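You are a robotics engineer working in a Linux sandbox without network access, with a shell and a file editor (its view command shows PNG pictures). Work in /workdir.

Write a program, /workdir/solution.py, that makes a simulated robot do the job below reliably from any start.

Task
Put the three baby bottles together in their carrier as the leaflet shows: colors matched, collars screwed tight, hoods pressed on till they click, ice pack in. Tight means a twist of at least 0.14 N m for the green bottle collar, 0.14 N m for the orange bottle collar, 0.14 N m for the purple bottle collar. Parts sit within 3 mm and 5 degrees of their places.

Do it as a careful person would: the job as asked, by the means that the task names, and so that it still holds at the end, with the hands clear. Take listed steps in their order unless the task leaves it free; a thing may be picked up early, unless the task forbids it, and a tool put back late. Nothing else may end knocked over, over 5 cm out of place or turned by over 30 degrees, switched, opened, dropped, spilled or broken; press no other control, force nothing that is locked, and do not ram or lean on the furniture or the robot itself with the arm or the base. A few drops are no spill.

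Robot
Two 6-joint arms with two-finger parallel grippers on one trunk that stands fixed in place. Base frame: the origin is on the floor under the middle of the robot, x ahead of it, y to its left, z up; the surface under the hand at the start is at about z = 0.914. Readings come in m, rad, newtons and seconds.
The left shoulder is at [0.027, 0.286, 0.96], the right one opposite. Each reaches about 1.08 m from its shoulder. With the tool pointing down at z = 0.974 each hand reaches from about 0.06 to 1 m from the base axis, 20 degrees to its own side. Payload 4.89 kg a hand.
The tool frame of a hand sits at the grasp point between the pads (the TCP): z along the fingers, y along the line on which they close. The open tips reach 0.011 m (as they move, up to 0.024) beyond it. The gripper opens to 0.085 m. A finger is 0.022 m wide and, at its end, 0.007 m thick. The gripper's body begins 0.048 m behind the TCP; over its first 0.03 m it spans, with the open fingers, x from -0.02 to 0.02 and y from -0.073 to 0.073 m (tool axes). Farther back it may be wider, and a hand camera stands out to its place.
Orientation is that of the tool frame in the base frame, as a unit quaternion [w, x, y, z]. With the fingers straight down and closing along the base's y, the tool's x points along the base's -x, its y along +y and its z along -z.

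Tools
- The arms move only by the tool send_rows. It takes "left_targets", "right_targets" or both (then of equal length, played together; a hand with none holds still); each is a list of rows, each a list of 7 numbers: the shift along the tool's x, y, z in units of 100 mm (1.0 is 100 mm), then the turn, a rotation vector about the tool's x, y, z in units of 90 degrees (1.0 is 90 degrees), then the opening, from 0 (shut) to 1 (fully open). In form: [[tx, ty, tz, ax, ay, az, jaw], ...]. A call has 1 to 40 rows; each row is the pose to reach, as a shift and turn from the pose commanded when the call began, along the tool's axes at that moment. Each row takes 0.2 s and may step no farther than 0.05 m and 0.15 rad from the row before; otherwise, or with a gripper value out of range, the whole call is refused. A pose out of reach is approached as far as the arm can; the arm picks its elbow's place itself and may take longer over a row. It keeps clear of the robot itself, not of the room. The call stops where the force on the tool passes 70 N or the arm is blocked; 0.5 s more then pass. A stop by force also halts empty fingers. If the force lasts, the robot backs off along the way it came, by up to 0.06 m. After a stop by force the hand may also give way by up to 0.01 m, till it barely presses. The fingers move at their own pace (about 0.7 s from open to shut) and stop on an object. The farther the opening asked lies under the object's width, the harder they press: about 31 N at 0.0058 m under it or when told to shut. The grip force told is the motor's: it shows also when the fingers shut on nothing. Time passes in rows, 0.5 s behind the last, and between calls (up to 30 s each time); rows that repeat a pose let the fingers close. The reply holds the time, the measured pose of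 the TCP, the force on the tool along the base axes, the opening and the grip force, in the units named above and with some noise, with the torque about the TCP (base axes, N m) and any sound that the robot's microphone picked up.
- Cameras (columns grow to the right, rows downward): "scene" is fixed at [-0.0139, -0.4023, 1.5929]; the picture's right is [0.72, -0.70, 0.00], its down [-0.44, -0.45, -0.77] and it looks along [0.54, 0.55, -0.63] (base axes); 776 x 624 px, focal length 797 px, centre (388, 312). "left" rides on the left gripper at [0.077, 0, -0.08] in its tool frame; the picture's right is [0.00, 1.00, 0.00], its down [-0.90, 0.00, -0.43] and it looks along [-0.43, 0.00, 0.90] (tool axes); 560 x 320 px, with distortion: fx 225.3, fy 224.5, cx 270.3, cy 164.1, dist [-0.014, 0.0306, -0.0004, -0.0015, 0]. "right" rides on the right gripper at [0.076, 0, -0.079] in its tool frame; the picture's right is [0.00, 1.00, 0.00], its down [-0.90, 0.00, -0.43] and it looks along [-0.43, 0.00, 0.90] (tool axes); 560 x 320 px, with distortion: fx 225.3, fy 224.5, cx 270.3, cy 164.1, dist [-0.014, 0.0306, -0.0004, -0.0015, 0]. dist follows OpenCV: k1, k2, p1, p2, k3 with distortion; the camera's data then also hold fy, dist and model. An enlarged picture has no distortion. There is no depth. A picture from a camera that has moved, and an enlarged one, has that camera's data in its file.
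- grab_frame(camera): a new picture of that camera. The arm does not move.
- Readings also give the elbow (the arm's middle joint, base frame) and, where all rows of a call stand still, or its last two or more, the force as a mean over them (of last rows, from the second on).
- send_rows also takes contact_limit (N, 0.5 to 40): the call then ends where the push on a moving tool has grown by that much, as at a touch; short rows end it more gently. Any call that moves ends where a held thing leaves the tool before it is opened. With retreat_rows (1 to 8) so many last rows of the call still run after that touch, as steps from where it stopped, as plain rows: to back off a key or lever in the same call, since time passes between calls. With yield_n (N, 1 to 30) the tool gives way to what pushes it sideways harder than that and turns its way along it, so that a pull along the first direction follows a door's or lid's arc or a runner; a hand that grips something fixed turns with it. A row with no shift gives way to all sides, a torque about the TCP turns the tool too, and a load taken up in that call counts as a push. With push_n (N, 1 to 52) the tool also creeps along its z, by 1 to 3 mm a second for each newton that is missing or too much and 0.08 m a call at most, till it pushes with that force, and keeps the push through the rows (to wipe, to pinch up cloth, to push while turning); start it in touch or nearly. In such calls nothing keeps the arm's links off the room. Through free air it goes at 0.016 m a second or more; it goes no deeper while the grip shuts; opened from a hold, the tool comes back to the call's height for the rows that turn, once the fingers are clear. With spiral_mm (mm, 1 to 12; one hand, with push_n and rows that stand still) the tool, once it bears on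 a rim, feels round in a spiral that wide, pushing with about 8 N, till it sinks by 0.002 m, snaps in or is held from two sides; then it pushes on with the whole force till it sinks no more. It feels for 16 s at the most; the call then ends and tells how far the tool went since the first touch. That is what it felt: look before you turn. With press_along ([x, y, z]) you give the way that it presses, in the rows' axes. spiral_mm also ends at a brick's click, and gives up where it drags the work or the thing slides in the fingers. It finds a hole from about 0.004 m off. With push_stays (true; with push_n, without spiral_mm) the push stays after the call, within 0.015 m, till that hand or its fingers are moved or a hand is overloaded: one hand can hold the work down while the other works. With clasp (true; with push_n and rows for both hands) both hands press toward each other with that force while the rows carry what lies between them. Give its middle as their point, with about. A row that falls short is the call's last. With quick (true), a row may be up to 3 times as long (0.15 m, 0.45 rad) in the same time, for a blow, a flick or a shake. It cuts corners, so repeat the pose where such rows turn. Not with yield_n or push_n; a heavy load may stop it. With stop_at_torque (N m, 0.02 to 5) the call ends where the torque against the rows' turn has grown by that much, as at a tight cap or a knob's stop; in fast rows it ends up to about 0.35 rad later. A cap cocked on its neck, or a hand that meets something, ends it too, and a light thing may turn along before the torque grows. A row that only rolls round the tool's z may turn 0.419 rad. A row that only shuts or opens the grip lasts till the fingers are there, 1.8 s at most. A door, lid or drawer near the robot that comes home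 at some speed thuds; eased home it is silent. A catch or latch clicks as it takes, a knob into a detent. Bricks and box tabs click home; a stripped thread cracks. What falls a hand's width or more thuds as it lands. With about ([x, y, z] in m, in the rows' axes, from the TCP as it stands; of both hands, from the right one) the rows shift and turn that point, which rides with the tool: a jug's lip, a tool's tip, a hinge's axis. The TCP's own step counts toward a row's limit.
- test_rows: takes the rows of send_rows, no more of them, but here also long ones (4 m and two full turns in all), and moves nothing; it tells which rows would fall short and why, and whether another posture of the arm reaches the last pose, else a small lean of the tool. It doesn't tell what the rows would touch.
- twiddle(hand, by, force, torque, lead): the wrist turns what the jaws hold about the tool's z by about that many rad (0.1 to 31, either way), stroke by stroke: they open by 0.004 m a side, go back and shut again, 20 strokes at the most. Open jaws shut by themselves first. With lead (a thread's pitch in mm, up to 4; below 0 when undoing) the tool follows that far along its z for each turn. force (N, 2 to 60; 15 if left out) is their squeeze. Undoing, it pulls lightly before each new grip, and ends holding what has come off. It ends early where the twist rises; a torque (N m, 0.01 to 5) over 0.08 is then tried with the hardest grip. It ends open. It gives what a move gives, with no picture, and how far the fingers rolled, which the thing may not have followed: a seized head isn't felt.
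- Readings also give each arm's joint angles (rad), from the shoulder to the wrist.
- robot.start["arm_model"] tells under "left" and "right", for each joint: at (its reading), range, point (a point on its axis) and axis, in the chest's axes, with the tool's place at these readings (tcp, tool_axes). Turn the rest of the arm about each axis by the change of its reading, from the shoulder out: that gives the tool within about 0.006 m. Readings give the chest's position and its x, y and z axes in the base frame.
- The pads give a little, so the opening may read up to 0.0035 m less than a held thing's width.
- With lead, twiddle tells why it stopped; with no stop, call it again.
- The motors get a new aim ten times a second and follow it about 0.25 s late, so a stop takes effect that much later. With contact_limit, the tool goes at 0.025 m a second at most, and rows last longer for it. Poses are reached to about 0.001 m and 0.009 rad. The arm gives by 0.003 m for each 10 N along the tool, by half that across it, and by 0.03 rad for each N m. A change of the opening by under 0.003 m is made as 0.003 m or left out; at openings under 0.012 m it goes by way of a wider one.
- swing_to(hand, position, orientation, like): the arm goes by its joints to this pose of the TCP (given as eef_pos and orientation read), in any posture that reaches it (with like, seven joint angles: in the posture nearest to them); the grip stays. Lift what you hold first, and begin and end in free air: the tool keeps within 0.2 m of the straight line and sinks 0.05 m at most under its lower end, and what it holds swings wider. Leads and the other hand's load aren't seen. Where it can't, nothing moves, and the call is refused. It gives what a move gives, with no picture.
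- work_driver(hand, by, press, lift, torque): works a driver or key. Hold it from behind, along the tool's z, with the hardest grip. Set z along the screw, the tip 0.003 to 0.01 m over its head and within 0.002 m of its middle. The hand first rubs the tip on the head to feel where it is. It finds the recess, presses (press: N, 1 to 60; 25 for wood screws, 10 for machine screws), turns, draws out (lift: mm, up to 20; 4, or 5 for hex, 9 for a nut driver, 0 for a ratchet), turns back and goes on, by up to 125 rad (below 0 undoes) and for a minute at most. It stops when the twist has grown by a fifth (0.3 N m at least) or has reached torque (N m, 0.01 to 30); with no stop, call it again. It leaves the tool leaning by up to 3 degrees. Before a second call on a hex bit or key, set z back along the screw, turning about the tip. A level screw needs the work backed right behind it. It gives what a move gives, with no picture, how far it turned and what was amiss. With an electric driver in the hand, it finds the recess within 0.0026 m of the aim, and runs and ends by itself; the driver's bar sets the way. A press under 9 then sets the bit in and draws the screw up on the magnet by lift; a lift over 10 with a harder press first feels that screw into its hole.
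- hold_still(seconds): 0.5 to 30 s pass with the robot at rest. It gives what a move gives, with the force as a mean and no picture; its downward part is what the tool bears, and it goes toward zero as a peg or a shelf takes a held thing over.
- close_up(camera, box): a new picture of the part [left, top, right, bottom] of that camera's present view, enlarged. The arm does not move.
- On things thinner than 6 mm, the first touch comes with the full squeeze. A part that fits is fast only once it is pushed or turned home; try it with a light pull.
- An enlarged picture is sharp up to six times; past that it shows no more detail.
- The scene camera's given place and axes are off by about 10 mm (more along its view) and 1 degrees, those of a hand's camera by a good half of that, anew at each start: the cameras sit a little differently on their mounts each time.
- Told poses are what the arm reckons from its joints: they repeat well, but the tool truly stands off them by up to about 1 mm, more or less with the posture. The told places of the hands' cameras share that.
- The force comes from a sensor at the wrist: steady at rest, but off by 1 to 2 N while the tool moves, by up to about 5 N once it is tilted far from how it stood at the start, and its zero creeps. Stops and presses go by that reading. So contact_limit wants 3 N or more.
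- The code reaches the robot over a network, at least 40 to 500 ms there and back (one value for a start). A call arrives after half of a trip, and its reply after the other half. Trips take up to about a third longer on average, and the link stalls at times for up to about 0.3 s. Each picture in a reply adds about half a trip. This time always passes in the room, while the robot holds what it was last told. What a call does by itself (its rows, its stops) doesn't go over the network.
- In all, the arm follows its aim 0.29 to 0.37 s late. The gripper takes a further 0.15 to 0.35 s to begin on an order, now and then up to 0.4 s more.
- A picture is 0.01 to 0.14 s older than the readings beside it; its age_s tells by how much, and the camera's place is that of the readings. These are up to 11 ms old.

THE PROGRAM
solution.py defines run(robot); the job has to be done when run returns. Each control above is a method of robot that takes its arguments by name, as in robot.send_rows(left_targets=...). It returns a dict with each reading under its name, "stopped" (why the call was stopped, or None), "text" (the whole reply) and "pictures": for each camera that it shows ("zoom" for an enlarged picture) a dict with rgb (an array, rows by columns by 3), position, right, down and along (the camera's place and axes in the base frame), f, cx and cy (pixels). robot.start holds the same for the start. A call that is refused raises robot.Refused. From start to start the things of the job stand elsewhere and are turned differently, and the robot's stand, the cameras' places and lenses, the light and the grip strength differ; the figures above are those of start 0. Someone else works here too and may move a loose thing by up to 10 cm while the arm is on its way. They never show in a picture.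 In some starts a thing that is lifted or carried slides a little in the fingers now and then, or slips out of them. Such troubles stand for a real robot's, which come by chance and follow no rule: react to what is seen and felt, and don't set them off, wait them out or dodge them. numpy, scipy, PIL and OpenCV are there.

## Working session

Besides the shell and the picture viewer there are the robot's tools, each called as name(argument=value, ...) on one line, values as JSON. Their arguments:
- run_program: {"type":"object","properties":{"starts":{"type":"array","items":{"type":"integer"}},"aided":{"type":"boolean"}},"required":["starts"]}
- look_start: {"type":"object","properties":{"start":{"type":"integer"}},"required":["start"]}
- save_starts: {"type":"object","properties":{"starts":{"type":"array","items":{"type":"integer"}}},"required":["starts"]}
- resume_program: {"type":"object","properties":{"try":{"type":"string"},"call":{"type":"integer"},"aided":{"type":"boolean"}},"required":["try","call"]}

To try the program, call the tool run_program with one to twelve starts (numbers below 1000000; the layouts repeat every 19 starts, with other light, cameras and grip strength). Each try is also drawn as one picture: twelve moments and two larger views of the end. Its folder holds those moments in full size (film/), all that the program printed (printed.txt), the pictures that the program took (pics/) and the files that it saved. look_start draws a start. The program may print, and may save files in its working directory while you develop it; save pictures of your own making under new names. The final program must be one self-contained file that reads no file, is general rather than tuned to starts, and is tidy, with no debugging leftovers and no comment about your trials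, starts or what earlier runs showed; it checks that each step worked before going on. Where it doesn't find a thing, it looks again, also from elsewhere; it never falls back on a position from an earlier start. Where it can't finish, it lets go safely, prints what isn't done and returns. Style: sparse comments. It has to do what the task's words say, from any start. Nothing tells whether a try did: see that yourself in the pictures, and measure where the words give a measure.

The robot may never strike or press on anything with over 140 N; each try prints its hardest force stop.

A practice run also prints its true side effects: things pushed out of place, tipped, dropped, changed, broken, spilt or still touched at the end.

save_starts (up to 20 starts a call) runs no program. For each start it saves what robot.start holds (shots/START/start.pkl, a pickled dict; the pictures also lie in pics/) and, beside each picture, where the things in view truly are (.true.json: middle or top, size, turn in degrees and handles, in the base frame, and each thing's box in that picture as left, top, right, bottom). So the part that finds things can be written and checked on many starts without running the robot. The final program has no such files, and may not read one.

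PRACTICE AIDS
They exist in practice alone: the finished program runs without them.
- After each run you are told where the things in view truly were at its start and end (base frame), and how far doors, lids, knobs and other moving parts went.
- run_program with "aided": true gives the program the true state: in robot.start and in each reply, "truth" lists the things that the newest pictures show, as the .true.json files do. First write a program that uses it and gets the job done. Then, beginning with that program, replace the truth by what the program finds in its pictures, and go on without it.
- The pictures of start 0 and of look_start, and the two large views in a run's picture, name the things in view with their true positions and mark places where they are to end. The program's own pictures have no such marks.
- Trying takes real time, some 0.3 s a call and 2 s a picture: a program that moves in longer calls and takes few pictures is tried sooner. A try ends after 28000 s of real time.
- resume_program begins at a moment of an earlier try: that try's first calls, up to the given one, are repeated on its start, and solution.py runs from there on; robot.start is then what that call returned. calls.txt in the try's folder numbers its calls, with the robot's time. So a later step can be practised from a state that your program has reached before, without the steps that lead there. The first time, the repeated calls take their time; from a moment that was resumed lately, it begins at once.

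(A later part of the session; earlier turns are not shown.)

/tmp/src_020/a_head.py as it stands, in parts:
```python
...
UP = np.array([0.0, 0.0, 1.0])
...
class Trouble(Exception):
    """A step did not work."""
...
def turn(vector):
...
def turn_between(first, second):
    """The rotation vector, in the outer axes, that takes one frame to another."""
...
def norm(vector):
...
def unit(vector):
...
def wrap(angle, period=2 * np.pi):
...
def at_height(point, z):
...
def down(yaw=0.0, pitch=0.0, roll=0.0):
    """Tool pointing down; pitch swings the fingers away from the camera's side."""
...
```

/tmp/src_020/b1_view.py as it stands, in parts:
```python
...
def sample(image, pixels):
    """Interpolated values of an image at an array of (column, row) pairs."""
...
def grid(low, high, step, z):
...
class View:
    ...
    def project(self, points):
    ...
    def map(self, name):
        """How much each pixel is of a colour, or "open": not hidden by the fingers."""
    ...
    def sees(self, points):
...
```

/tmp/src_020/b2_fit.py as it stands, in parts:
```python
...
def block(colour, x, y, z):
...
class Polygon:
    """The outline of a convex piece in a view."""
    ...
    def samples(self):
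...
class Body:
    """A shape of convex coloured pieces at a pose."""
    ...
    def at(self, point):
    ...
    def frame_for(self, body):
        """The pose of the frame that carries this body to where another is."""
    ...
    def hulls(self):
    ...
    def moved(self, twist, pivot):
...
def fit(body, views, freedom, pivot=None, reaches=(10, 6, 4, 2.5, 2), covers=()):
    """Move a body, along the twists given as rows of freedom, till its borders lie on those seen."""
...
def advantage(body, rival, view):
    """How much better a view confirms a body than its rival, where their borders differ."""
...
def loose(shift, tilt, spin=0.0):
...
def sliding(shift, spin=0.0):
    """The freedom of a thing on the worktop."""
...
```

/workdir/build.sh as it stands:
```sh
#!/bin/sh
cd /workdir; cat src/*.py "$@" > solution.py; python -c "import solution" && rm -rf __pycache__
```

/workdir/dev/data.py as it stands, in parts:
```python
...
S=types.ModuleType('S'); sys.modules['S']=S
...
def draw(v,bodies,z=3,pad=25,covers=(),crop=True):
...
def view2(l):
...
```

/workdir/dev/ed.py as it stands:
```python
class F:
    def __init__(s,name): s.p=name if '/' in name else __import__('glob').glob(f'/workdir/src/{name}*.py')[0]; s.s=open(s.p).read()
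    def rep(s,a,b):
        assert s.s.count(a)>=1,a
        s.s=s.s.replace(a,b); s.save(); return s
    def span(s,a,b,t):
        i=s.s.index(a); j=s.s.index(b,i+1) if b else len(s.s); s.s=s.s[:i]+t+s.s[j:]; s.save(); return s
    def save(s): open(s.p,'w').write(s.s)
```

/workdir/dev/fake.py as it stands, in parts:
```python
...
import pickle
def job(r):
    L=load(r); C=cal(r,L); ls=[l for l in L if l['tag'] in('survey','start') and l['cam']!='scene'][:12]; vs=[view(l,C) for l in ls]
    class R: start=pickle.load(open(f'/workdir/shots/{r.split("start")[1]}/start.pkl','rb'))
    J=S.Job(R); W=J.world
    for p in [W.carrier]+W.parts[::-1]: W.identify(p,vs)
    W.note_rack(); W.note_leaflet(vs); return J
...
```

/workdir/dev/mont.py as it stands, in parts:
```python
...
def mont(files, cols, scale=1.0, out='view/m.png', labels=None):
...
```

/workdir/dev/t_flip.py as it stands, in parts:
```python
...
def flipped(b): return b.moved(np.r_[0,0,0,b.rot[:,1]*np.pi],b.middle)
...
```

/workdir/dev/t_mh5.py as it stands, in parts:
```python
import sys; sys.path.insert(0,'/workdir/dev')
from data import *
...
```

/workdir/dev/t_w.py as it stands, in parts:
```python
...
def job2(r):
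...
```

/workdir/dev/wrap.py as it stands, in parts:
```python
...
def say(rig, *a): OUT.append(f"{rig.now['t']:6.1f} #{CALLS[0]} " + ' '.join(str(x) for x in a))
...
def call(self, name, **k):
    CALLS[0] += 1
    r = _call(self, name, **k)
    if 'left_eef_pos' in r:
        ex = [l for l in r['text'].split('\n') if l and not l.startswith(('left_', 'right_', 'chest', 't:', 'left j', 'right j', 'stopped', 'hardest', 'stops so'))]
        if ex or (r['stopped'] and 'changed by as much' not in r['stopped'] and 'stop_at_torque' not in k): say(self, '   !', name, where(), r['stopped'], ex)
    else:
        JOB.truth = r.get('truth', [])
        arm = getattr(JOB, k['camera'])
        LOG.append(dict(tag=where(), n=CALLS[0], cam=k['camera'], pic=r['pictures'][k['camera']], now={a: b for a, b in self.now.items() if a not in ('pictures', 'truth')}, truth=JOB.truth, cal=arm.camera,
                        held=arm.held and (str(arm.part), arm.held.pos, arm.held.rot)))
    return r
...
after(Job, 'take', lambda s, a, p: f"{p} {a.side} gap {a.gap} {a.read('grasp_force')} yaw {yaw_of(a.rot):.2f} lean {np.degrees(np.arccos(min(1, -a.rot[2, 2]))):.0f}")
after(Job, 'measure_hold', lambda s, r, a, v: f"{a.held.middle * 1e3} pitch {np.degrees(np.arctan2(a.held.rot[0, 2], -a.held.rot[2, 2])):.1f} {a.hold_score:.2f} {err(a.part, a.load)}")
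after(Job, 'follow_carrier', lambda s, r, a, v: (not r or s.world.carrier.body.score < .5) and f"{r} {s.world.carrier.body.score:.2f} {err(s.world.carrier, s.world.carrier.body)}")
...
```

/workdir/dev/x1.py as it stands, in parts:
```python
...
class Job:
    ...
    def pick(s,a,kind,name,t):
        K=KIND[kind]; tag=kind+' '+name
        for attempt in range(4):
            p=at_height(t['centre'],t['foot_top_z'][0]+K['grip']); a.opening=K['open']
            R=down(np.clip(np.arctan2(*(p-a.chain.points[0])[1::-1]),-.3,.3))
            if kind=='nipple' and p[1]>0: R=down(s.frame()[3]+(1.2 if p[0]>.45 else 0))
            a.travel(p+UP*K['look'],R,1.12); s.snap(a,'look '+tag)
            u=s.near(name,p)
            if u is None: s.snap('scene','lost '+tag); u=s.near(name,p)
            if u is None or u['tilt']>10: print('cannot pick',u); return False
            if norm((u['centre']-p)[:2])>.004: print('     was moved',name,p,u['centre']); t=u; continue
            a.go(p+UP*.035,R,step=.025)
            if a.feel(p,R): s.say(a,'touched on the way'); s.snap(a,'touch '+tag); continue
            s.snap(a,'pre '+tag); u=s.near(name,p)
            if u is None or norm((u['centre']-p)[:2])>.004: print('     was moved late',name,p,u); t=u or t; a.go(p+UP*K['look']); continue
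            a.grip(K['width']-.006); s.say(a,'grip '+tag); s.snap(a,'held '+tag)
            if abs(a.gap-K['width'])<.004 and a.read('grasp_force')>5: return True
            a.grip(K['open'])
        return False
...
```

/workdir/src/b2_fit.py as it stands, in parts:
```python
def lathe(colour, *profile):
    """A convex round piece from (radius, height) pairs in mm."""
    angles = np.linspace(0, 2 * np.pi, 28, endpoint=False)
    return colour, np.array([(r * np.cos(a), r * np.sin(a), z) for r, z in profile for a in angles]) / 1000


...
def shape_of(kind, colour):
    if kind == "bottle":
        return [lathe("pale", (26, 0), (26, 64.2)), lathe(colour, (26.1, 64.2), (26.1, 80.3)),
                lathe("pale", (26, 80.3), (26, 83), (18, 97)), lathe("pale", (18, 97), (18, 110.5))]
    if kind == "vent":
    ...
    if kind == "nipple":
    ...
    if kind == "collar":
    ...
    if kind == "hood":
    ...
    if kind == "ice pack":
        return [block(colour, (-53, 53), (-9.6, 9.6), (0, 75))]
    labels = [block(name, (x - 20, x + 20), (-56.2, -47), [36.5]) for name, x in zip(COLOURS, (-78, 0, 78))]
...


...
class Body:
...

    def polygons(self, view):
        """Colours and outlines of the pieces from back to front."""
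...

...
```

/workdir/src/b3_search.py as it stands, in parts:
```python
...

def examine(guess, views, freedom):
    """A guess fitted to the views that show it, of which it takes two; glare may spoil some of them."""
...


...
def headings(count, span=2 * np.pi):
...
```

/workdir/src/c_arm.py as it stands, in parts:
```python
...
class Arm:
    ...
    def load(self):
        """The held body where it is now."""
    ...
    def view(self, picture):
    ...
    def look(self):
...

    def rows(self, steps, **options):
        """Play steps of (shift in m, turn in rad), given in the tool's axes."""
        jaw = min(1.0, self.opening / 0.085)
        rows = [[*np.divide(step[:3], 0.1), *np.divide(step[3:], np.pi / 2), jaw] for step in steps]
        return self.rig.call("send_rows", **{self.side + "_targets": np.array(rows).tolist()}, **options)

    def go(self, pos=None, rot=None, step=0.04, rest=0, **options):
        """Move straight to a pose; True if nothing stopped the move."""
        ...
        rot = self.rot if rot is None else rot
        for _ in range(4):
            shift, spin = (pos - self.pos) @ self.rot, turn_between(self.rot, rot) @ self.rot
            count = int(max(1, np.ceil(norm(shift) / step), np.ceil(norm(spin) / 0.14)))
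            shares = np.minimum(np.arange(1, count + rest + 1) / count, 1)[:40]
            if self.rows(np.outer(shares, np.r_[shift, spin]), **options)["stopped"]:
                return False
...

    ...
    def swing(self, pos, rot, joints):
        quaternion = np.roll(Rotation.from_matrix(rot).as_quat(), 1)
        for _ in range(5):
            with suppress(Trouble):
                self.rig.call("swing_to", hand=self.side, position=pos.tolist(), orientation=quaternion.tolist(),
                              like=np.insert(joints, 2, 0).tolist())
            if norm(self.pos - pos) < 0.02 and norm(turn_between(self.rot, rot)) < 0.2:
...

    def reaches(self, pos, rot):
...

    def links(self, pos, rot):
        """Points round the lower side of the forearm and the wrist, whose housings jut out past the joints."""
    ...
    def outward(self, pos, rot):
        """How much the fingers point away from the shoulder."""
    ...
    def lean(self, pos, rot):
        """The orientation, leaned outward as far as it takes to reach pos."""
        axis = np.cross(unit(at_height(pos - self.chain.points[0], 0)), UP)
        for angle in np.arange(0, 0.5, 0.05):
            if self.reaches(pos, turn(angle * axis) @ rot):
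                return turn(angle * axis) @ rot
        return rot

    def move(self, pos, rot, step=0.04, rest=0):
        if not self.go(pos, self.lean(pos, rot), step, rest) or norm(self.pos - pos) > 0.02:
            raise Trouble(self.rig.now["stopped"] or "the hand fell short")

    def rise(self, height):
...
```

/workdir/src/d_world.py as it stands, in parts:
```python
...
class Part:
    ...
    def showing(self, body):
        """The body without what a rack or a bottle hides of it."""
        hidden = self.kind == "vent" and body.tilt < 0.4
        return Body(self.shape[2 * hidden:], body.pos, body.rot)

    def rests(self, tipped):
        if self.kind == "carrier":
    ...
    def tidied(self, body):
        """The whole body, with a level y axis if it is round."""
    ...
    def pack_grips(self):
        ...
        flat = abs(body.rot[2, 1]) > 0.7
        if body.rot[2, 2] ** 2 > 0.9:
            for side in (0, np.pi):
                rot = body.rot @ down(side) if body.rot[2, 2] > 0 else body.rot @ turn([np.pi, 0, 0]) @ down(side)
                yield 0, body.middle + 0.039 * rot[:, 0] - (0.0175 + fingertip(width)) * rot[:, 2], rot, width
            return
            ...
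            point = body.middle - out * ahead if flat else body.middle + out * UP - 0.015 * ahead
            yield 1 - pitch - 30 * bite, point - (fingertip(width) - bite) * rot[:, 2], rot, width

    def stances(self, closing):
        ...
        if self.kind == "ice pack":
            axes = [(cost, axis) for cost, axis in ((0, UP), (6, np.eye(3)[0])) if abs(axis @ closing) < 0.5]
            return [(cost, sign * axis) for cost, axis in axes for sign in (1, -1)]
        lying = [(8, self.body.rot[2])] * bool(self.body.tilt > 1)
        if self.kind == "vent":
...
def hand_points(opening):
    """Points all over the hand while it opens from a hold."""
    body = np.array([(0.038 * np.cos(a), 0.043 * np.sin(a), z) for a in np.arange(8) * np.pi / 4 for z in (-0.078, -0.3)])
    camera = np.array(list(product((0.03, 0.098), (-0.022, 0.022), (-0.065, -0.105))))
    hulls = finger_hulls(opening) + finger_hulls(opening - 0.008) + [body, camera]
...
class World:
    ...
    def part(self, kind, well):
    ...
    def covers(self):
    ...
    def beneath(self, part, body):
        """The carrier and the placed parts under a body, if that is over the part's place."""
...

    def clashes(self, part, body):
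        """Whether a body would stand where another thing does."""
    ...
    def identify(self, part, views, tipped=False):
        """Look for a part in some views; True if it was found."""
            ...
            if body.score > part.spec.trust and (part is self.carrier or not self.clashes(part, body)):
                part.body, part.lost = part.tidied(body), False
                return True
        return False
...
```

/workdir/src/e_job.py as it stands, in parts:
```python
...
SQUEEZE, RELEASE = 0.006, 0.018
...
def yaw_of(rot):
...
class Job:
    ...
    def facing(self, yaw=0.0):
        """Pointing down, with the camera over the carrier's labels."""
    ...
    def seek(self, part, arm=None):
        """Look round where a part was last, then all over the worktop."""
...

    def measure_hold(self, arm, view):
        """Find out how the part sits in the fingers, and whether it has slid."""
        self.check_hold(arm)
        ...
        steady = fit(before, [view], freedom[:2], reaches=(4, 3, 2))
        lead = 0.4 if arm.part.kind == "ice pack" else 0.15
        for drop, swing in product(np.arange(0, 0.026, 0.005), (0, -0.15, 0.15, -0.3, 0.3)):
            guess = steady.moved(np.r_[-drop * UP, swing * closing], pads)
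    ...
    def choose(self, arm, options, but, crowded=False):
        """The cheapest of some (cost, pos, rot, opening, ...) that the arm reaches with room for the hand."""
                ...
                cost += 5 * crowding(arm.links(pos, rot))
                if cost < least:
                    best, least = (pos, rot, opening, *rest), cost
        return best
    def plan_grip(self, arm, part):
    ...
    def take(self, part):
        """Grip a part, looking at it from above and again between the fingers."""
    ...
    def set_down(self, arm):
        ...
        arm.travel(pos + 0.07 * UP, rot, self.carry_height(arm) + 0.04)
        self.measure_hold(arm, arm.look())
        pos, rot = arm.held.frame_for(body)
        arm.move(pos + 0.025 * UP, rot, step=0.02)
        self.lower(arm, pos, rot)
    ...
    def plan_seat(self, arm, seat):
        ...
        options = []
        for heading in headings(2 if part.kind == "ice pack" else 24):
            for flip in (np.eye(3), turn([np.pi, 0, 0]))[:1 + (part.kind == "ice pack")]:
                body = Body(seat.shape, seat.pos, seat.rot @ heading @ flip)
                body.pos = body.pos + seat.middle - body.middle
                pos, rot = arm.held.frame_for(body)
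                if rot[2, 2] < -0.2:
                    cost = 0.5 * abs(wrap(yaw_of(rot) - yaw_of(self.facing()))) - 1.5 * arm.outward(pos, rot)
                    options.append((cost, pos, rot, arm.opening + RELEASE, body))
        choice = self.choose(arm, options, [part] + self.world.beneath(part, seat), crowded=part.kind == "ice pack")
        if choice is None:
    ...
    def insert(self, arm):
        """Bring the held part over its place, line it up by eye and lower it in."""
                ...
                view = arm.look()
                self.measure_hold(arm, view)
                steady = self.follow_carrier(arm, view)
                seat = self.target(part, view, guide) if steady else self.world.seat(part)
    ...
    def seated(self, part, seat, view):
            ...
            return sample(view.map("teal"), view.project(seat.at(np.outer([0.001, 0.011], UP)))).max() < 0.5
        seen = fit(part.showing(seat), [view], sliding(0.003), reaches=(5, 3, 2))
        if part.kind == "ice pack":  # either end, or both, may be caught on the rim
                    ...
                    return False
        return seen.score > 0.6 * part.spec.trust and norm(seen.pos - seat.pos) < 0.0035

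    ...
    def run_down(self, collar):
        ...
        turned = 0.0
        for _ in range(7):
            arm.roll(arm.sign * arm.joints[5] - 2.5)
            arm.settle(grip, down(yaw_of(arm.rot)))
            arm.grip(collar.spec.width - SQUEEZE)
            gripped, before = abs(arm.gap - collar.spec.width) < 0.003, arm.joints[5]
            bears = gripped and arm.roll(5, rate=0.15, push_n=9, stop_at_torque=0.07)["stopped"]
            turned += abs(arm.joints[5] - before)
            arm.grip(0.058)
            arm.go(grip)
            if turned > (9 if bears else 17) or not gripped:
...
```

```bash
cd /workdir; cp -r src /tmp/src_021; cat > /tmp/e.py <<'E'
import sys; sys.path.insert(0,'/workdir/dev')
from ed import F
F('b2').rep('''        return [block(colour, (-53, 53), (-9.6, 9.6), (0, 75))]''','''        return [block(colour, (-53, 53), (-9.6, 9.6), heights) for heights in ((0, 31), (31, 75))]''').rep('''    def polygons(self, view):''','''    def flipped(self):
        return self.moved(np.r_[0, 0, 0, np.pi * self.rot[:, 0]], self.middle)

    def polygons(self, view):''').rep('''def lathe(colour, *profile):
    """A convex round piece from (radius, height) pairs in mm."""
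    angles = np.linspace(0, 2 * np.pi, 28, endpoint=False)
    return colour, np.array([(r * np.cos(a), r * np.sin(a), z) for r, z in profile for a in angles]) / 1000
''','''def circle(radius, height):
    angles = np.linspace(0, 2 * np.pi, 28, endpoint=False)
    return np.array([(radius * np.cos(angle), radius * np.sin(angle), height) for angle in angles])


def lathe(colour, *profile):
    """A convex round piece from (radius, height) pairs in mm."""
    return colour, np.concatenate([circle(*pair) for pair in profile]) / 1000
''')
F('b3').rep('''def examine(''','''def contrast(view, first, second):
    """How much a view differs between pairs of points."""
    first, second = (sample(view.map("log"), view.project(points)) for points in (first, second))
    return np.abs(first - second).mean()


def lettering(pack, view):
    """How plainly the ice pack's name shows near its top."""
    face = np.sign((view.origin - pack.middle) @ pack.rot[:, 1])
    points = grid((-0.03, 0.048), (0.03, 0.06), 0.002, 0.0096 * face)[..., [0, 2, 1]]
    return contrast(view, pack.at(points), pack.at(points + [0.003, 0, 0]))


def hole(collar, view):
    """How plainly the rim of a collar's hole shows."""
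    return contrast(view, *(collar.at(circle(radius, 0.0205)) for radius in (0.0108, 0.0132)))


def right_way_up(body, views, mark, handicap):
    """A body or its flipped twin, whichever shows a mark near its top more plainly."""
    views = [view for view in views if view.sees(np.concatenate(body.hulls())).mean() > 0.8]
    upper, lower = sorted((body, body.flipped()), key=lambda twin: twin.tilt)
    lead = sum(mark(upper, view) - mark(lower, view) - handicap for view in views)
    return lower if lead < 0 else upper


def examine(''')
F('c_').rep('''    def rows(self, steps, **options):
        """Play steps of (shift in m, turn in rad), given in the tool's axes."""''','''    def rows(self, steps, control="send_rows", **options):
        """Play steps of (shift in m, turn in rad), given in the tool's axes."""''').rep('''self.rig.call("send_rows", **{''','''self.rig.call(control, **{''').rep('''    def go(self, pos=None''','''    def step_to(self, pos, rot):
        return np.r_[(pos - self.pos) @ self.rot, turn_between(self.rot, rot) @ self.rot]

    def go(self, pos=None''').rep('''            shift, spin = (pos - self.pos) @ self.rot, turn_between(self.rot, rot) @ self.rot
            count = int(max(1, np.ceil(norm(shift) / step), np.ceil(norm(spin) / 0.14)))''','''            whole = self.step_to(pos, rot)
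            count = int(np.ceil(max(1, norm(whole[:3]) / step, norm(whole[3:]) / 0.14)))''').rep('''np.outer(shares, np.r_[shift, spin])''','''np.outer(shares, whole)''').rep('''    def links(self''','''    def clears_body(self, pos, rot):
        """Whether the hand can come down to a pose without the arm folding into the robot."""
        steps = [self.step_to(pos + lift * UP, rot) for lift in (0.16, 0.08, -0.01)]
        return "robot's body" not in self.rows(steps, "test_rows")["text"]

    def links(self''').rep('''        """The orientation, leaned outward as far as it takes to reach pos."""
        axis = np.cross(unit(at_height(pos - self.chain.points[0], 0)), UP)
        for angle in np.arange(0, 0.5, 0.05):
            if self.reaches(pos, turn(angle * axis) @ rot):
                return turn(angle * axis) @ rot
        return rot
''','''        """The orientation, leaned outward as far as it takes to reach a distant pos."""
        away = at_height(pos - self.chain.points[0], 0)
        leans = (turn(angle * np.cross(unit(away), UP)) @ rot for angle in np.arange(0, 0.5, 0.05))
        return next((lean for lean in leans if norm(away) < 0.55 or self.reaches(pos, lean)), rot)
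''').rep('''        if not self.go(pos, self.lean(pos, rot), step, rest) or norm(self.pos - pos) > 0.02:
            raise Trouble(self.rig.now["stopped"] or "the hand fell short")
''','''        start = self.pos, self.rot
        if not self.go(pos, self.lean(pos, rot), step, rest):
            raise Trouble(self.rig.now["stopped"])
        if norm(self.pos - pos) > 0.02:
            self.go(*start, step)
            raise Trouble("the hand fell short")
''')
F('d_').rep('''        """The body without what a rack or a bottle hides of it."""
        hidden = self.kind == "vent" and body.tilt < 0.4
        return Body(self.shape[2 * hidden:], body.pos, body.rot)
''','''        """The body without what a rack, a bottle or the carrier's pocket hides of it."""
        sunk = self.kind == "ice pack" and abs(body.pos[2] - self.spec.seat) < 0.002
        hidden = 0 if body.tilt > 0.4 else 2 if self.kind == "vent" else int(sunk)
        return Body(self.shape[hidden:], body.pos, body.rot)
''').rep('''        if body.rot[2, 2] ** 2 > 0.9:
            for side in (0, np.pi):
                rot = body.rot @ down(side) if body.rot[2, 2] > 0 else body.rot @ turn([np.pi, 0, 0]) @ down(side)
''','''        if body.tilt < 0.3:
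            for rot in (body.rot @ down(), body.rot @ down(np.pi)):
''').rep('''            yield 1 - pitch - 30 * bite, point''','''            top_down = ahead @ body.rot[:, 2] > 0.5
            yield 1 - pitch - 30 * bite + 4 * top_down, point''').rep('''            axes = [(cost, axis) for cost, axis in ((0, UP), (6, np.eye(3)[0])) if abs(axis @ closing) < 0.5]
            return [(cost, sign * axis) for cost, axis in axes for sign in (1, -1)]
''','''            ways = (0, UP), (6, np.eye(3)[0]), (6, -np.eye(3)[0])
            return [(cost, top) for cost, top in ways if abs(top @ closing) < 0.5]
''').rep('''    body = np.array([(0.038 * np.cos(a), 0.043 * np.sin(a), z) for a in np.arange(8) * np.pi / 4 for z in (-0.078, -0.3)])
''','''    body = np.concatenate([circle(0.038, z)[::2] for z in (-0.078, -0.3)]) * [1, 1.13, 1]
''').rep('''    def clashes(self''','''    def in_place(self, part):
        seat = self.seat(part)
        off = part.body.middle - seat.middle
        return norm(off[:2]) < 0.004 and abs(off[2]) < 0.005 and part.body.tilt < 0.09

    def clashes(self''').rep('''                part.body, part.lost = part.tidied(body), False
''','''                if part.handled and part.kind == "ice pack":
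                    body = right_way_up(body, views, lettering, 0)
                if part.handled and part.kind == "collar" and np.sin(body.tilt) < 0.2:
                    body = right_way_up(body, views, hole, 0.15)
                part.body, part.lost = part.tidied(body), False
''')
F('e_').rep('''    def measure_hold(self, arm, view):
        """Find out how the part sits in the fingers, and whether it has slid."""''','''    def measure_hold(self, arm, view, wary):
        """Find out how the part sits in the fingers; when wary, less evidence will do to show that it has slid."""''').rep('''        lead = 0.4 if arm.part.kind == "ice pack" else 0.15
''','''        lead = 0.2 if wary else 0.45
''').rep('''                if cost < least:
                    best, least''','''                if cost < least and arm.clears_body(pos, rot):
                    best, least''').rep('''        self.measure_hold(arm, arm.look())
        pos, rot = arm.held.frame_for(body)''','''        self.measure_hold(arm, arm.look(), wary=True)
        pos, rot = arm.held.frame_for(body)''').span('''        for heading in headings(2 if part.kind''','''        choice = self.choose(arm, options, [part] + self.world.beneath(part, seat)''','''        for heading in headings(2 if part.kind == "ice pack" else 24):
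            body = Body(seat.shape, seat.pos, seat.rot @ heading)
            pos, rot = arm.held.frame_for(body)
            cost = 0.5 * abs(wrap(yaw_of(rot) - yaw_of(self.facing()))) + 0.02 * norm(turn_between(arm.rot, rot))
            options.append((cost - 1.5 * arm.outward(pos, rot), pos, rot, arm.opening + RELEASE, body))
''').rep('''        for _ in range(4):
            for lift in lifts:''','''        for attempt in range(4):
            for lift in lifts:''').rep('''                self.measure_hold(arm, view)
''','''                self.measure_hold(arm, view, wary=attempt > 0)
''').rep('''        for _ in range(5):
            try:
                arm = self.take(part)
''','''        for _ in range(7):
            try:
                if part.lost:
                    self.seek(part)
                    part.placed = self.world.in_place(part)
                    if part.placed:
                        return
                arm = self.take(part)
''').rep('''                self.measure_hold(arm, arm.look())
                upright = abs(arm.held.rot[2, 2]) if part.kind == "ice pack" else -arm.held.rot[2, 2]
                if upright > (0.5''','''                self.measure_hold(arm, arm.look(), wary=part.body.tilt > 0.2)
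                if -arm.held.rot[2, 2] > (0.5''')
F('dev/wrap.py').rep('''    else:
        JOB.truth''','''    elif name == 'test_rows':
        if 'short' in r['text']: say(self, 'test', r['text'][:150].replace('\\n', ' '))
    else:
        JOB.truth''').rep("lambda s, r, a, v: f\"{a.held.middle","lambda s, r, a, v, wary: f\"{a.held.middle").rep("if 'left_eef_pos' in r:","if 'left_eef_pos' in r and name != 'test_rows':")
F('dev/fake.py').rep("def job(r):","S.Arm.clears_body=lambda s,p,r:True\ndef job(r):")
E
python /tmp/e.py; cat > /tmp/t11.py <<'E'
import sys; sys.path.insert(0,'/workdir/dev')
from t_w import *
J,L=job2('021_start74'); W=J.world
for p in W.parts[:15]: p.placed=True
P=W.parts[15]; P.handled=True
for hi in (746,769,812,854,902,941):
    ls=[l for l in L if l['n']<=hi and 'look_round' in l['tag']][-5:]; vs=[view2(l) for l in ls]
    if hi>900: P.body=W.seat(P)
    t0=time.time(); ok=W.identify(P,vs,True); b=P.body
    print(hi,ok,b.middle*1e3,b.rot[:,2],round(b.score,2),np.array([[S.lettering(x,v) for v in vs] for x in (b,b.flipped())]).ravel(),W.in_place(P),round(time.time()-t0,1))
    g=J.plan_grip(J.left,P); print('   grip',g and (g[1][:,2],g[3]))
for r,ns in (('021_start74',(884,926)),)+tuple((f'0{21 if s>70 else 20}_start{s}',None) for s in list(range(61,70))+[71,72,73,75,76,77,78,79,81,82]):
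    L=load(r); 
    for l in L:
        if (l['n'] in ns) if ns else (l is [x for x in L if x['tag'].startswith('confirm')][-1]):
            c=[t for x in L if x['n']<=l['n'] for t in x['truth'] if 'carrier' in t['name']][-1]; W.carrier.body=body(c); v=view2(l)
            W.carrier.body=S.fit(W.carrier.body,[v],S.sliding(.01,.1),covers=W.covers()); seat=W.seat(P)
            print(r[-2:],int(J.seated(P,seat,v)),f"{S.fit(P.showing(seat),[v],S.sliding(.003),reaches=(5,3,2)).score:.2f}",end=' | ')
E
python /tmp/t11.py; python dev/fake.py 4 | cut -c1-170
```

```text
746 True [402.29 501.72 923.6 ] [0.95 0.32 0.  ] 0.8 [0.08 0.07 0.07 0.12 0.1  0.01 0.01 0.01 0.01 0.01] False 1.2
   grip (array([ 0.17, -0.49, -0.85]), 0.0745)
769 True [395.65 511.64 923.6 ] [0.94 0.35 0.  ] 0.81 [0.08 0.06 0.07 0.11 0.1  0.01 0.01 0.01 0.01 0.01] False 1.2
   grip (array([ 0.18, -0.49, -0.85]), 0.0745)
812 True [550.42 328.32 967.  ] [-0.48 -0.88 -0.  ] 0.0 [0.01 0.02 0.01 0.01 0.03 0.   0.01 0.01 0.01 0.01] False 1.2
   grip (array([ 0.16,  0.3 , -0.94]), 0.0195)
854 True [547.97 331.13 951.5 ] [ 0.  0. -1.] 0.0 [0.02 0.03 0.07 0.03 0.02 0.01 0.01 0.01 0.01 0.01] False 1.3
   grip (array([ 0.45, -0.27, -0.85]), 0.0195)
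902 True [514.31 184.5  958.54] [ 0.04 -0.01  1.  ] 0.87 [0.01 0.02 0.05 0.02 0.01 0.01 0.02 0.05 0.02 0.01] True 1.1
   grip None
941 True [514.33 185.36 958.07] [ 0.05 -0.01  1.  ] 0.88 [0.01 0.02 0.05 0.03 0.01 0.01 0.01 0.05 0.02 0.01] True 1.1
   grip (array([-0.05,  0.01, -1.  ]), 0.0195)
74 0 0.72 | 74 0 0.75 | 61 0 0.74 | 62 1 0.66 | 63 0 0.75 | 64 0 0.72 | 65 0 0.70 | 66 0 0.80 | 67 0 0.69 | 68 0 0.81 | 69 0 0.75 | 71 0 0.74 | 72 0 0.76 | 73 0 0.68 | 75 0 0.68 | 76 0 0.82 | 77 0 0.77 | 78 1 0.79 | 79 0 0.79 | 81 0 0.78 | 82 0 0.82 | 013_start3 0 bl-0/0 bl-0/45 bl-0/45 vl-0/0 vl-0/0 vl-0/0 nl-0/0 nr-0/0 nr-30/-0 cl-0/0 cr-0/0 cr30/0 hl-0/0 hr-0/0 hr-0/0 il59/90
014_start0 0 bl-0/-0 bl-0/-60 bl-0/45 vl-0/-0 vl-0/-0 vl-0/-0 nr-0/-0 nr-0/-0 nr-0/-0 cr-0/-0 cr-0/-0 cr-0/-0 hr-0/-0 hr-0/-45 hr-0/-0 il88/90
014_start1 0 bl-0/0 bl-0/-45 bl-0/-45 vl-0/0 vl-0/0 vl-0/0 nr-0/0 nr-0/0 nr-0/0 cr-0/0 cr-0/0 cr-0/0 hr-0/0 hr-0/0 hr-0/0 il87/90
014_start2 0 bl-0/0 bl-0/-45 bl-0/45 vl-0/0 vl-0/0 vl-0/0 nr-0/0 nr-15/-0 nr-0/0 cr-0/0 cr-0/0 cr-0/0 hr-0/0 hr-0/0 hr-0/0 il-99/-90
```

```bash
cd /workdir; cat > dev/t_ice4.py <<'E'
import sys; sys.path.insert(0,'/workdir/dev')
from t_w import *
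J,L=job2('021_start74'); W=J.world
for p in W.parts[:15]: p.placed=True
P=W.parts[15]; ims=[]
for r,ns in (('021_start74',(884,926)),)+tuple((f'0{21 if s>70 else 20}_start{s}',None) for s in list(range(61,70))+[71,72,73,75,76,77,78,79,81,82]):
    L=load(r); 
    for l in L:
        if (l['n'] in ns) if ns else (l is [x for x in L if x['tag'].startswith('confirm')][-1]):
            c=[t for x in L if x['n']<=l['n'] for t in x['truth'] if 'carrier' in t['name']][-1]; W.carrier.body=body(c); v=view2(l)
            W.carrier.body=S.fit(W.carrier.body,[v],S.sliding(.01,.1),covers=W.covers()); seat=W.seat(P)
            seen=S.fit(P.showing(seat),[v],S.sliding(.003),reaches=(5,3,2)); A=[]; F=[]
            for lift,tilt in ((0.015, 0.3), (0.015, -0.3), (0.031, 0)):
                g=seat.moved(np.r_[lift*S.UP,tilt*seat.rot[:,1]],seat.middle); f=S.fit(g,[v],S.loose(.003,.05),g.middle,(5,3,2)); F.append(f)
                A+=[S.advantage(f,seen,v),f.score]
            print(r[-2:],int(J.seated(P,seat,v)),f"{seen.score:.2f}",(seen.pos-seat.pos)[:2]*1e3,np.array(A))
            if len(ims)<8: ims+=[draw(v,[b],z=3,pad=15) for b in [seen]+F]
mont(ims,8,out='/tmp/a.png')
E
python dev/t_ice4.py
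```

```text
74 0 0.72 [ 1.98 -3.39] [ 0.52  0.74 -0.13  0.69 -0.22  0.55]
74 0 0.75 [-0.31  2.9 ] [-0.1   0.69  0.48  0.83 -0.22  0.53]
61 0 0.74 [ 0.4  -4.14] [ 0.49  0.81 -0.04  0.76  0.03  0.61]
62 1 0.66 [ 0.11 -0.58] [-0.42  0.66  0.04  0.69 -0.08  0.61]
63 0 0.75 [0.17 3.45] [ 0.25  0.73  0.47  0.79 -0.13  0.57]
64 0 0.72 [ 0.9  -3.64] [0.51 0.76 0.09 0.76 0.01 0.61]
65 0 0.70 [1.12 0.07] [0.69 0.77 0.13 0.73 0.07 0.59]
66 0 0.80 [-1.2  -3.05] [ 0.57  0.83 -0.02  0.7  -0.26  0.55]
67 0 0.69 [1.23 0.25] [0.7  0.77 0.04 0.74 0.14 0.61]
68 0 0.81 [ 0.67 -3.59] [ 0.53  0.8  -0.08  0.71 -0.31  0.57]
69 0 0.75 [ 0.81 -3.6 ] [ 0.5   0.78 -0.04  0.72 -0.19  0.57]
71 0 0.74 [ 1.49 -3.47] [ 0.56  0.76 -0.01  0.68  0.13  0.55]
72 0 0.76 [-1.66 -2.84] [ 0.5   0.81 -0.12  0.73  0.    0.64]
73 0 0.68 [0.54 3.29] [-0.09  0.72  0.35  0.73 -0.1   0.59]
75 0 0.68 [ 1.71 -0.84] [ 0.54  0.8  -0.02  0.73 -0.08  0.6 ]
76 0 0.82 [-1.08  3.11] [-0.11  0.7   0.47  0.84 -0.46  0.55]
77 0 0.77 [-0.94  2.94] [-0.03  0.67  0.55  0.82 -0.34  0.52]
78 1 0.79 [ 0.21 -0.68] [ 0.25  0.84 -0.02  0.72 -0.32  0.52]
79 0 0.79 [2.08 2.86] [-0.12  0.74  0.55  0.85 -0.    0.59]
81 0 0.78 [ 0.73 -3.16] [ 0.54  0.71 -0.19  0.64 -0.34  0.61]
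82 0 0.82 [-0.22  3.6 ] [-0.08  0.63  0.38  0.82 -0.48  0.48]
```

View /tmp/a.png

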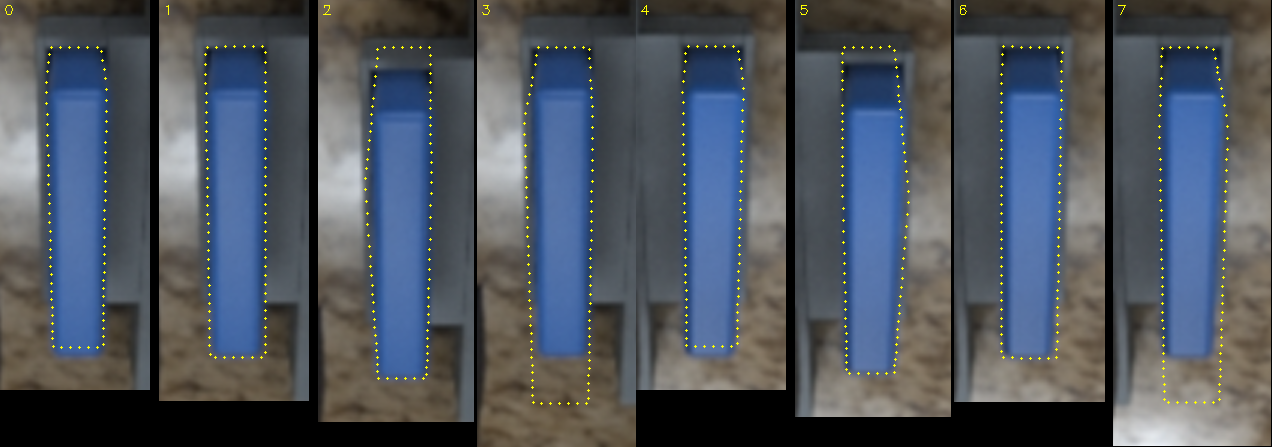

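```bash
cd /workdir; cat > /tmp/e.py <<'E'
import sys; sys.path.insert(0,'/workdir/dev')
from ed import F
F('b2').rep('''        return [block(colour, (-53, 53), (-9.6, 9.6), heights) for heights in ((0, 31), (31, 75))]''','''        return [block(colour, (-53, 53), (-9.6, 9.6), (0, 75))]''')
F('d_').span('''        """The body without what a rack, a bottle or''','''    def rests''','''        """The body without what a rack or a bottle hides of it."""
        hidden = self.kind == "vent" and body.tilt < 0.4
        return Body(self.shape[2 * hidden:], body.pos, body.rot)

''').rep('''abs(off[2]) < 0.005 and part.body.tilt < 0.09''','''abs(off[2]) < 0.006 and part.body.tilt < 0.12''').rep('''if part.handled and part.kind == "ice pack":''','''if part.handled and part.kind == "ice pack" and not self.beneath(part, body):''')
F('e_').span('''        seen = fit(part.showing(seat), [view], sliding(0.003)''','''        return seen.score''','''        if part.kind == "ice pack":  # caught on the rim, it would stick out of this outline
            outline = Polygon(view, seat.at(block("", (-61, 61), (-16, 16), (31, 75))[1])).samples()[0]
            if sample(view.map("blue") * view.map("open"), view.project(outline)).mean() > 0.04:
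                return False
        seen = fit(part.showing(seat), [view], sliding(0.003), reaches=(5, 3, 2))
''')
E
python /tmp/e.py; cat > dev/t_ice4.py <<'E'
import sys; sys.path.insert(0,'/workdir/dev')
from t_w import *
J,L=job2('021_start74'); W=J.world
for p in W.parts[:15]: p.placed=True
P=W.parts[15]; ims=[]
for d in sorted(glob.glob('/workdir/runs/0*')):
    r=d.split('/')[-1]
    if r[:3] not in ('016','017','018','019','020','021'): continue
    L=load(r)
    for i,l in enumerate(L):
        if l['tag'].startswith('confirm') and L[i-1].get('held') and L[i-1]['held'][0]=='ice pack':
            c=[t for x in L if x['n']<=l['n'] for t in x['truth'] if 'carrier' in t['name']][-1]; W.carrier.body=body(c); v=view2(l)
            t=[t for x in L if x['n']<=l['n'] for t in x['truth'] if 'ice' in t['name']][-1]
            W.carrier.body=S.fit(W.carrier.body,[v],S.sliding(.01,.1),covers=W.covers()); seat=W.seat(P)
            o=S.Polygon(v,seat.at(S.block('',(-61,61),(-16,16),(31,75))[1])).samples()[0]
            m=S.sample(v.map('blue')*v.map('open'),v.project(o)).mean()
            print(r[-2:],int(J.seated(P,seat,v)),f"{m:.3f}",*([t['centre'][2],t['tilt']] if t['centre'][2]>.958 else []),end=' | ')
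E
python dev/t_ice4.py
```

```text
21 1 0.000 | 31 0 0.000 | 38 1 0.000 | 39 1 0.000 | 41 1 0.000 | 42 1 0.000 | 43 1 0.000 | 44 1 0.000 | 45 1 0.000 | 46 1 0.000 | 47 1 0.000 | 48 1 0.000 | 54 1 0.000 | 55 1 0.000 | 56 0 0.070 0.972 18 | 57 1 0.000 | 58 1 0.000 | 59 1 0.000 | 60 1 0.000 | 61 1 0.000 | 62 1 0.000 | 63 1 0.000 | 64 1 0.000 | 65 1 0.000 | 66 1 0.000 | 67 1 0.000 | 68 1 0.000 | 69 1 0.000 | 70 1 0.000 | 71 1 0.000 | 72 1 0.000 | 73 1 0.000 | 74 1 0.000 | 74 1 0.000 | 75 1 0.000 | 76 1 0.000 | 77 1 0.000 | 78 1 0.000 | 79 1 0.000 | 81 1 0.000 | 82 1 0.000 | 
```

```bash
cd /workdir && ./build.sh dev/wrap.py && wc -l solution.py src/*.py && cat dev/wrap.py && ls runs | tail -5
```

```text
  1617 solution.py
    60 src/a_head.py
   171 src/b1_view.py
   206 src/b2_fit.py
    97 src/b3_search.py
   211 src/c_arm.py
   271 src/d_world.py
   527 src/e_job.py
  3160 total

import pickle, time, traceback, inspect
np.set_printoptions(precision=1, suppress=True, linewidth=200)
LOG, OUT, CALLS = [], [], [0]
def say(rig, *a): OUT.append(f"{rig.now['t']:6.1f} #{CALLS[0]} " + ' '.join(str(x) for x in a))
def where(): return '<'.join([f.function for f in inspect.stack(0)[2:9] if f.function not in ('w', 'look', 'run', 'stage', 'assemble', '<genexpr>', '_run')][:3])
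_call = Rig.call
def call(self, name, **k):
    CALLS[0] += 1
    r = _call(self, name, **k)
    if 'left_eef_pos' in r and name != 'test_rows':
        ex = [l for l in r['text'].split('\n') if l and not l.startswith(('left_', 'right_', 'chest', 't:', 'left j', 'right j', 'stopped', 'hardest', 'stops so'))]
        if ex or (r['stopped'] and 'changed by as much' not in r['stopped'] and 'stop_at_torque' not in k): say(self, '   !', name, where(), r['stopped'], ex)
    elif name == 'test_rows':
        if 'short' in r['text']: say(self, 'test', r['text'][:150].replace('\n', ' '))
    else:
        JOB.truth = r.get('truth', [])
        arm = getattr(JOB, k['camera'])
        LOG.append(dict(tag=where(), n=CALLS[0], cam=k['camera'], pic=r['pictures'][k['camera']], now={a: b for a, b in self.now.items() if a not in ('pictures', 'truth')}, truth=JOB.truth, cal=arm.camera,
                        held=arm.held and (str(arm.part), arm.held.pos, arm.held.rot)))
    return r
Rig.call = call
def err(part, body):
    key = {'bottle': part.well + ' travel', 'vent': 'vent', 'nipple': 'nipple', 'ice pack': 'ice', 'carrier': 'carrier'}.get(part.kind, part.well + ' bottle ' + part.kind)
    c = [t for t in JOB.truth if key in t['name']]
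    if not c: return ''
    t = min(c, key=lambda t: norm(body.middle - t['centre']))
    return f"err {(body.middle - t['centre']) * 1e3} true tilt {t['tilt']}"
def after(cls, name, text):
    f = getattr(cls, name)
    def w(self, *a, **k):
        try: r = f(self, *a, **k)
        except Trouble as e:
            say(JOB.rig, '   TROUBLE in', name, e); raise
        t = text(self, r, *a, **k)
        if t: say(JOB.rig, name, t)
        return r
    setattr(cls, name, w)
def pose(b): return f"{b.middle * 1e3} tilt {np.degrees(b.tilt):.0f} score {b.score:.2f}"
after(World, 'identify', lambda s, r, p, v, tipped=False: (tipped or not r) and f"{p} {r} {r and pose(p.body)} {r and err(p, p.body)}")
after(Job, 'survey', lambda s, r: ' '.join(f"{p.kind[0]}{p.body.score:.2f}" for p in [s.world.carrier] + s.world.parts if not p.lost))
after(Job, 'follow', lambda s, r, p, v: f"{p} shift {r if r is None else round(r * 1e3, 1)} {p.body.score:.2f} {err(p, p.body)}")
after(Job, 'take', lambda s, a, p: f"{p} {a.side} gap {a.gap} {a.read('grasp_force')} yaw {yaw_of(a.rot):.2f} lean {np.degrees(np.arccos(min(1, -a.rot[2, 2]))):.0f}")
after(Job, 'measure_hold', lambda s, r, a, v, wary: f"{a.held.middle * 1e3} pitch {np.degrees(np.arctan2(a.held.rot[0, 2], -a.held.rot[2, 2])):.1f} {a.hold_score:.2f} {err(a.part, a.load)}")
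after(Job, 'follow_carrier', lambda s, r, a, v: (not r or s.world.carrier.body.score < .5) and f"{r} {s.world.carrier.body.score:.2f} {err(s.world.carrier, s.world.carrier.body)}")
after(Job, 'lower', lambda s, r, a, p, R, limit=5: f"short {r * 1e3:.1f} yaw {wrap(yaw_of(a.rot) - yaw_of(s.facing())):.2f} F {a.read('ft_force')}")
after(Job, 'confirm', lambda s, r, a, p: f"{p} {err(p, s.world.seat(p))}")
after(Job, 'set_down', lambda s, r, a: f"{a.pos * 1e3} lean {np.degrees(np.arccos(min(1, -a.rot[2, 2]))):.0f}")
after(Job, 'run_down', lambda s, r, p: f"{p}")
after(Job, 'hold_bottle', lambda s, r, w: f"{w} F {s.left.read('ft_force')}")
after(Job, 'press', lambda s, r, p: f"{p}")
after(Job, 'tighten', lambda s, r, p: f"{p} {TQ}" + str(TQ.clear() or ''))
TQ = []
after(Arm, 'roll', lambda s, r, a, *b, **k: 'push_n' in k and f"stroke {s.pos[2]} {s.read('wrist_torque')[2]} j {s.joints[5]:.2f} {(r['stopped'] or '')[:60]}")
after(Arm, 'go', lambda s, r, *a, **k: 'rot' in k and not a and TQ.append(float(s.read('wrist_torque')[2])))
_within = Body.within
def within(self, pos, rot):
    for a in (JOB.left, JOB.right): a.hold_score = self.score
    return _within(self, pos, rot)
Body.within = within
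_init = Job.__init__
def init(self, robot):
    global JOB
    JOB = self; self.truth = []; _init(self, robot)
    for c in ('left', 'right', 'scene'):
        if c in robot.start['pictures']: LOG.append(dict(tag='start', n=0, cam=c, pic=robot.start['pictures'][c], now={k: v for k, v in robot.start.items() if k not in ('pictures', 'truth')}, truth=robot.start.get('truth', [])))
Job.__init__ = init
_run = run
def run(robot):
    t = time.time(); c = time.process_time()
    try: _run(robot)
    except Exception: print(traceback.format_exc()); OUT.append(traceback.format_exc())
    pickle.dump(LOG, open('log.pkl', 'wb')); open('trace.txt', 'w').write('\n'.join(OUT) + '\n')
    print('real', round(time.time() - t), 'cpu', round(time.process_time() - c), 'sim', JOB.rig.now['t'], 'calls', CALLS[0])
021_start78
021_start79
021_start80
021_start81
021_start82
```

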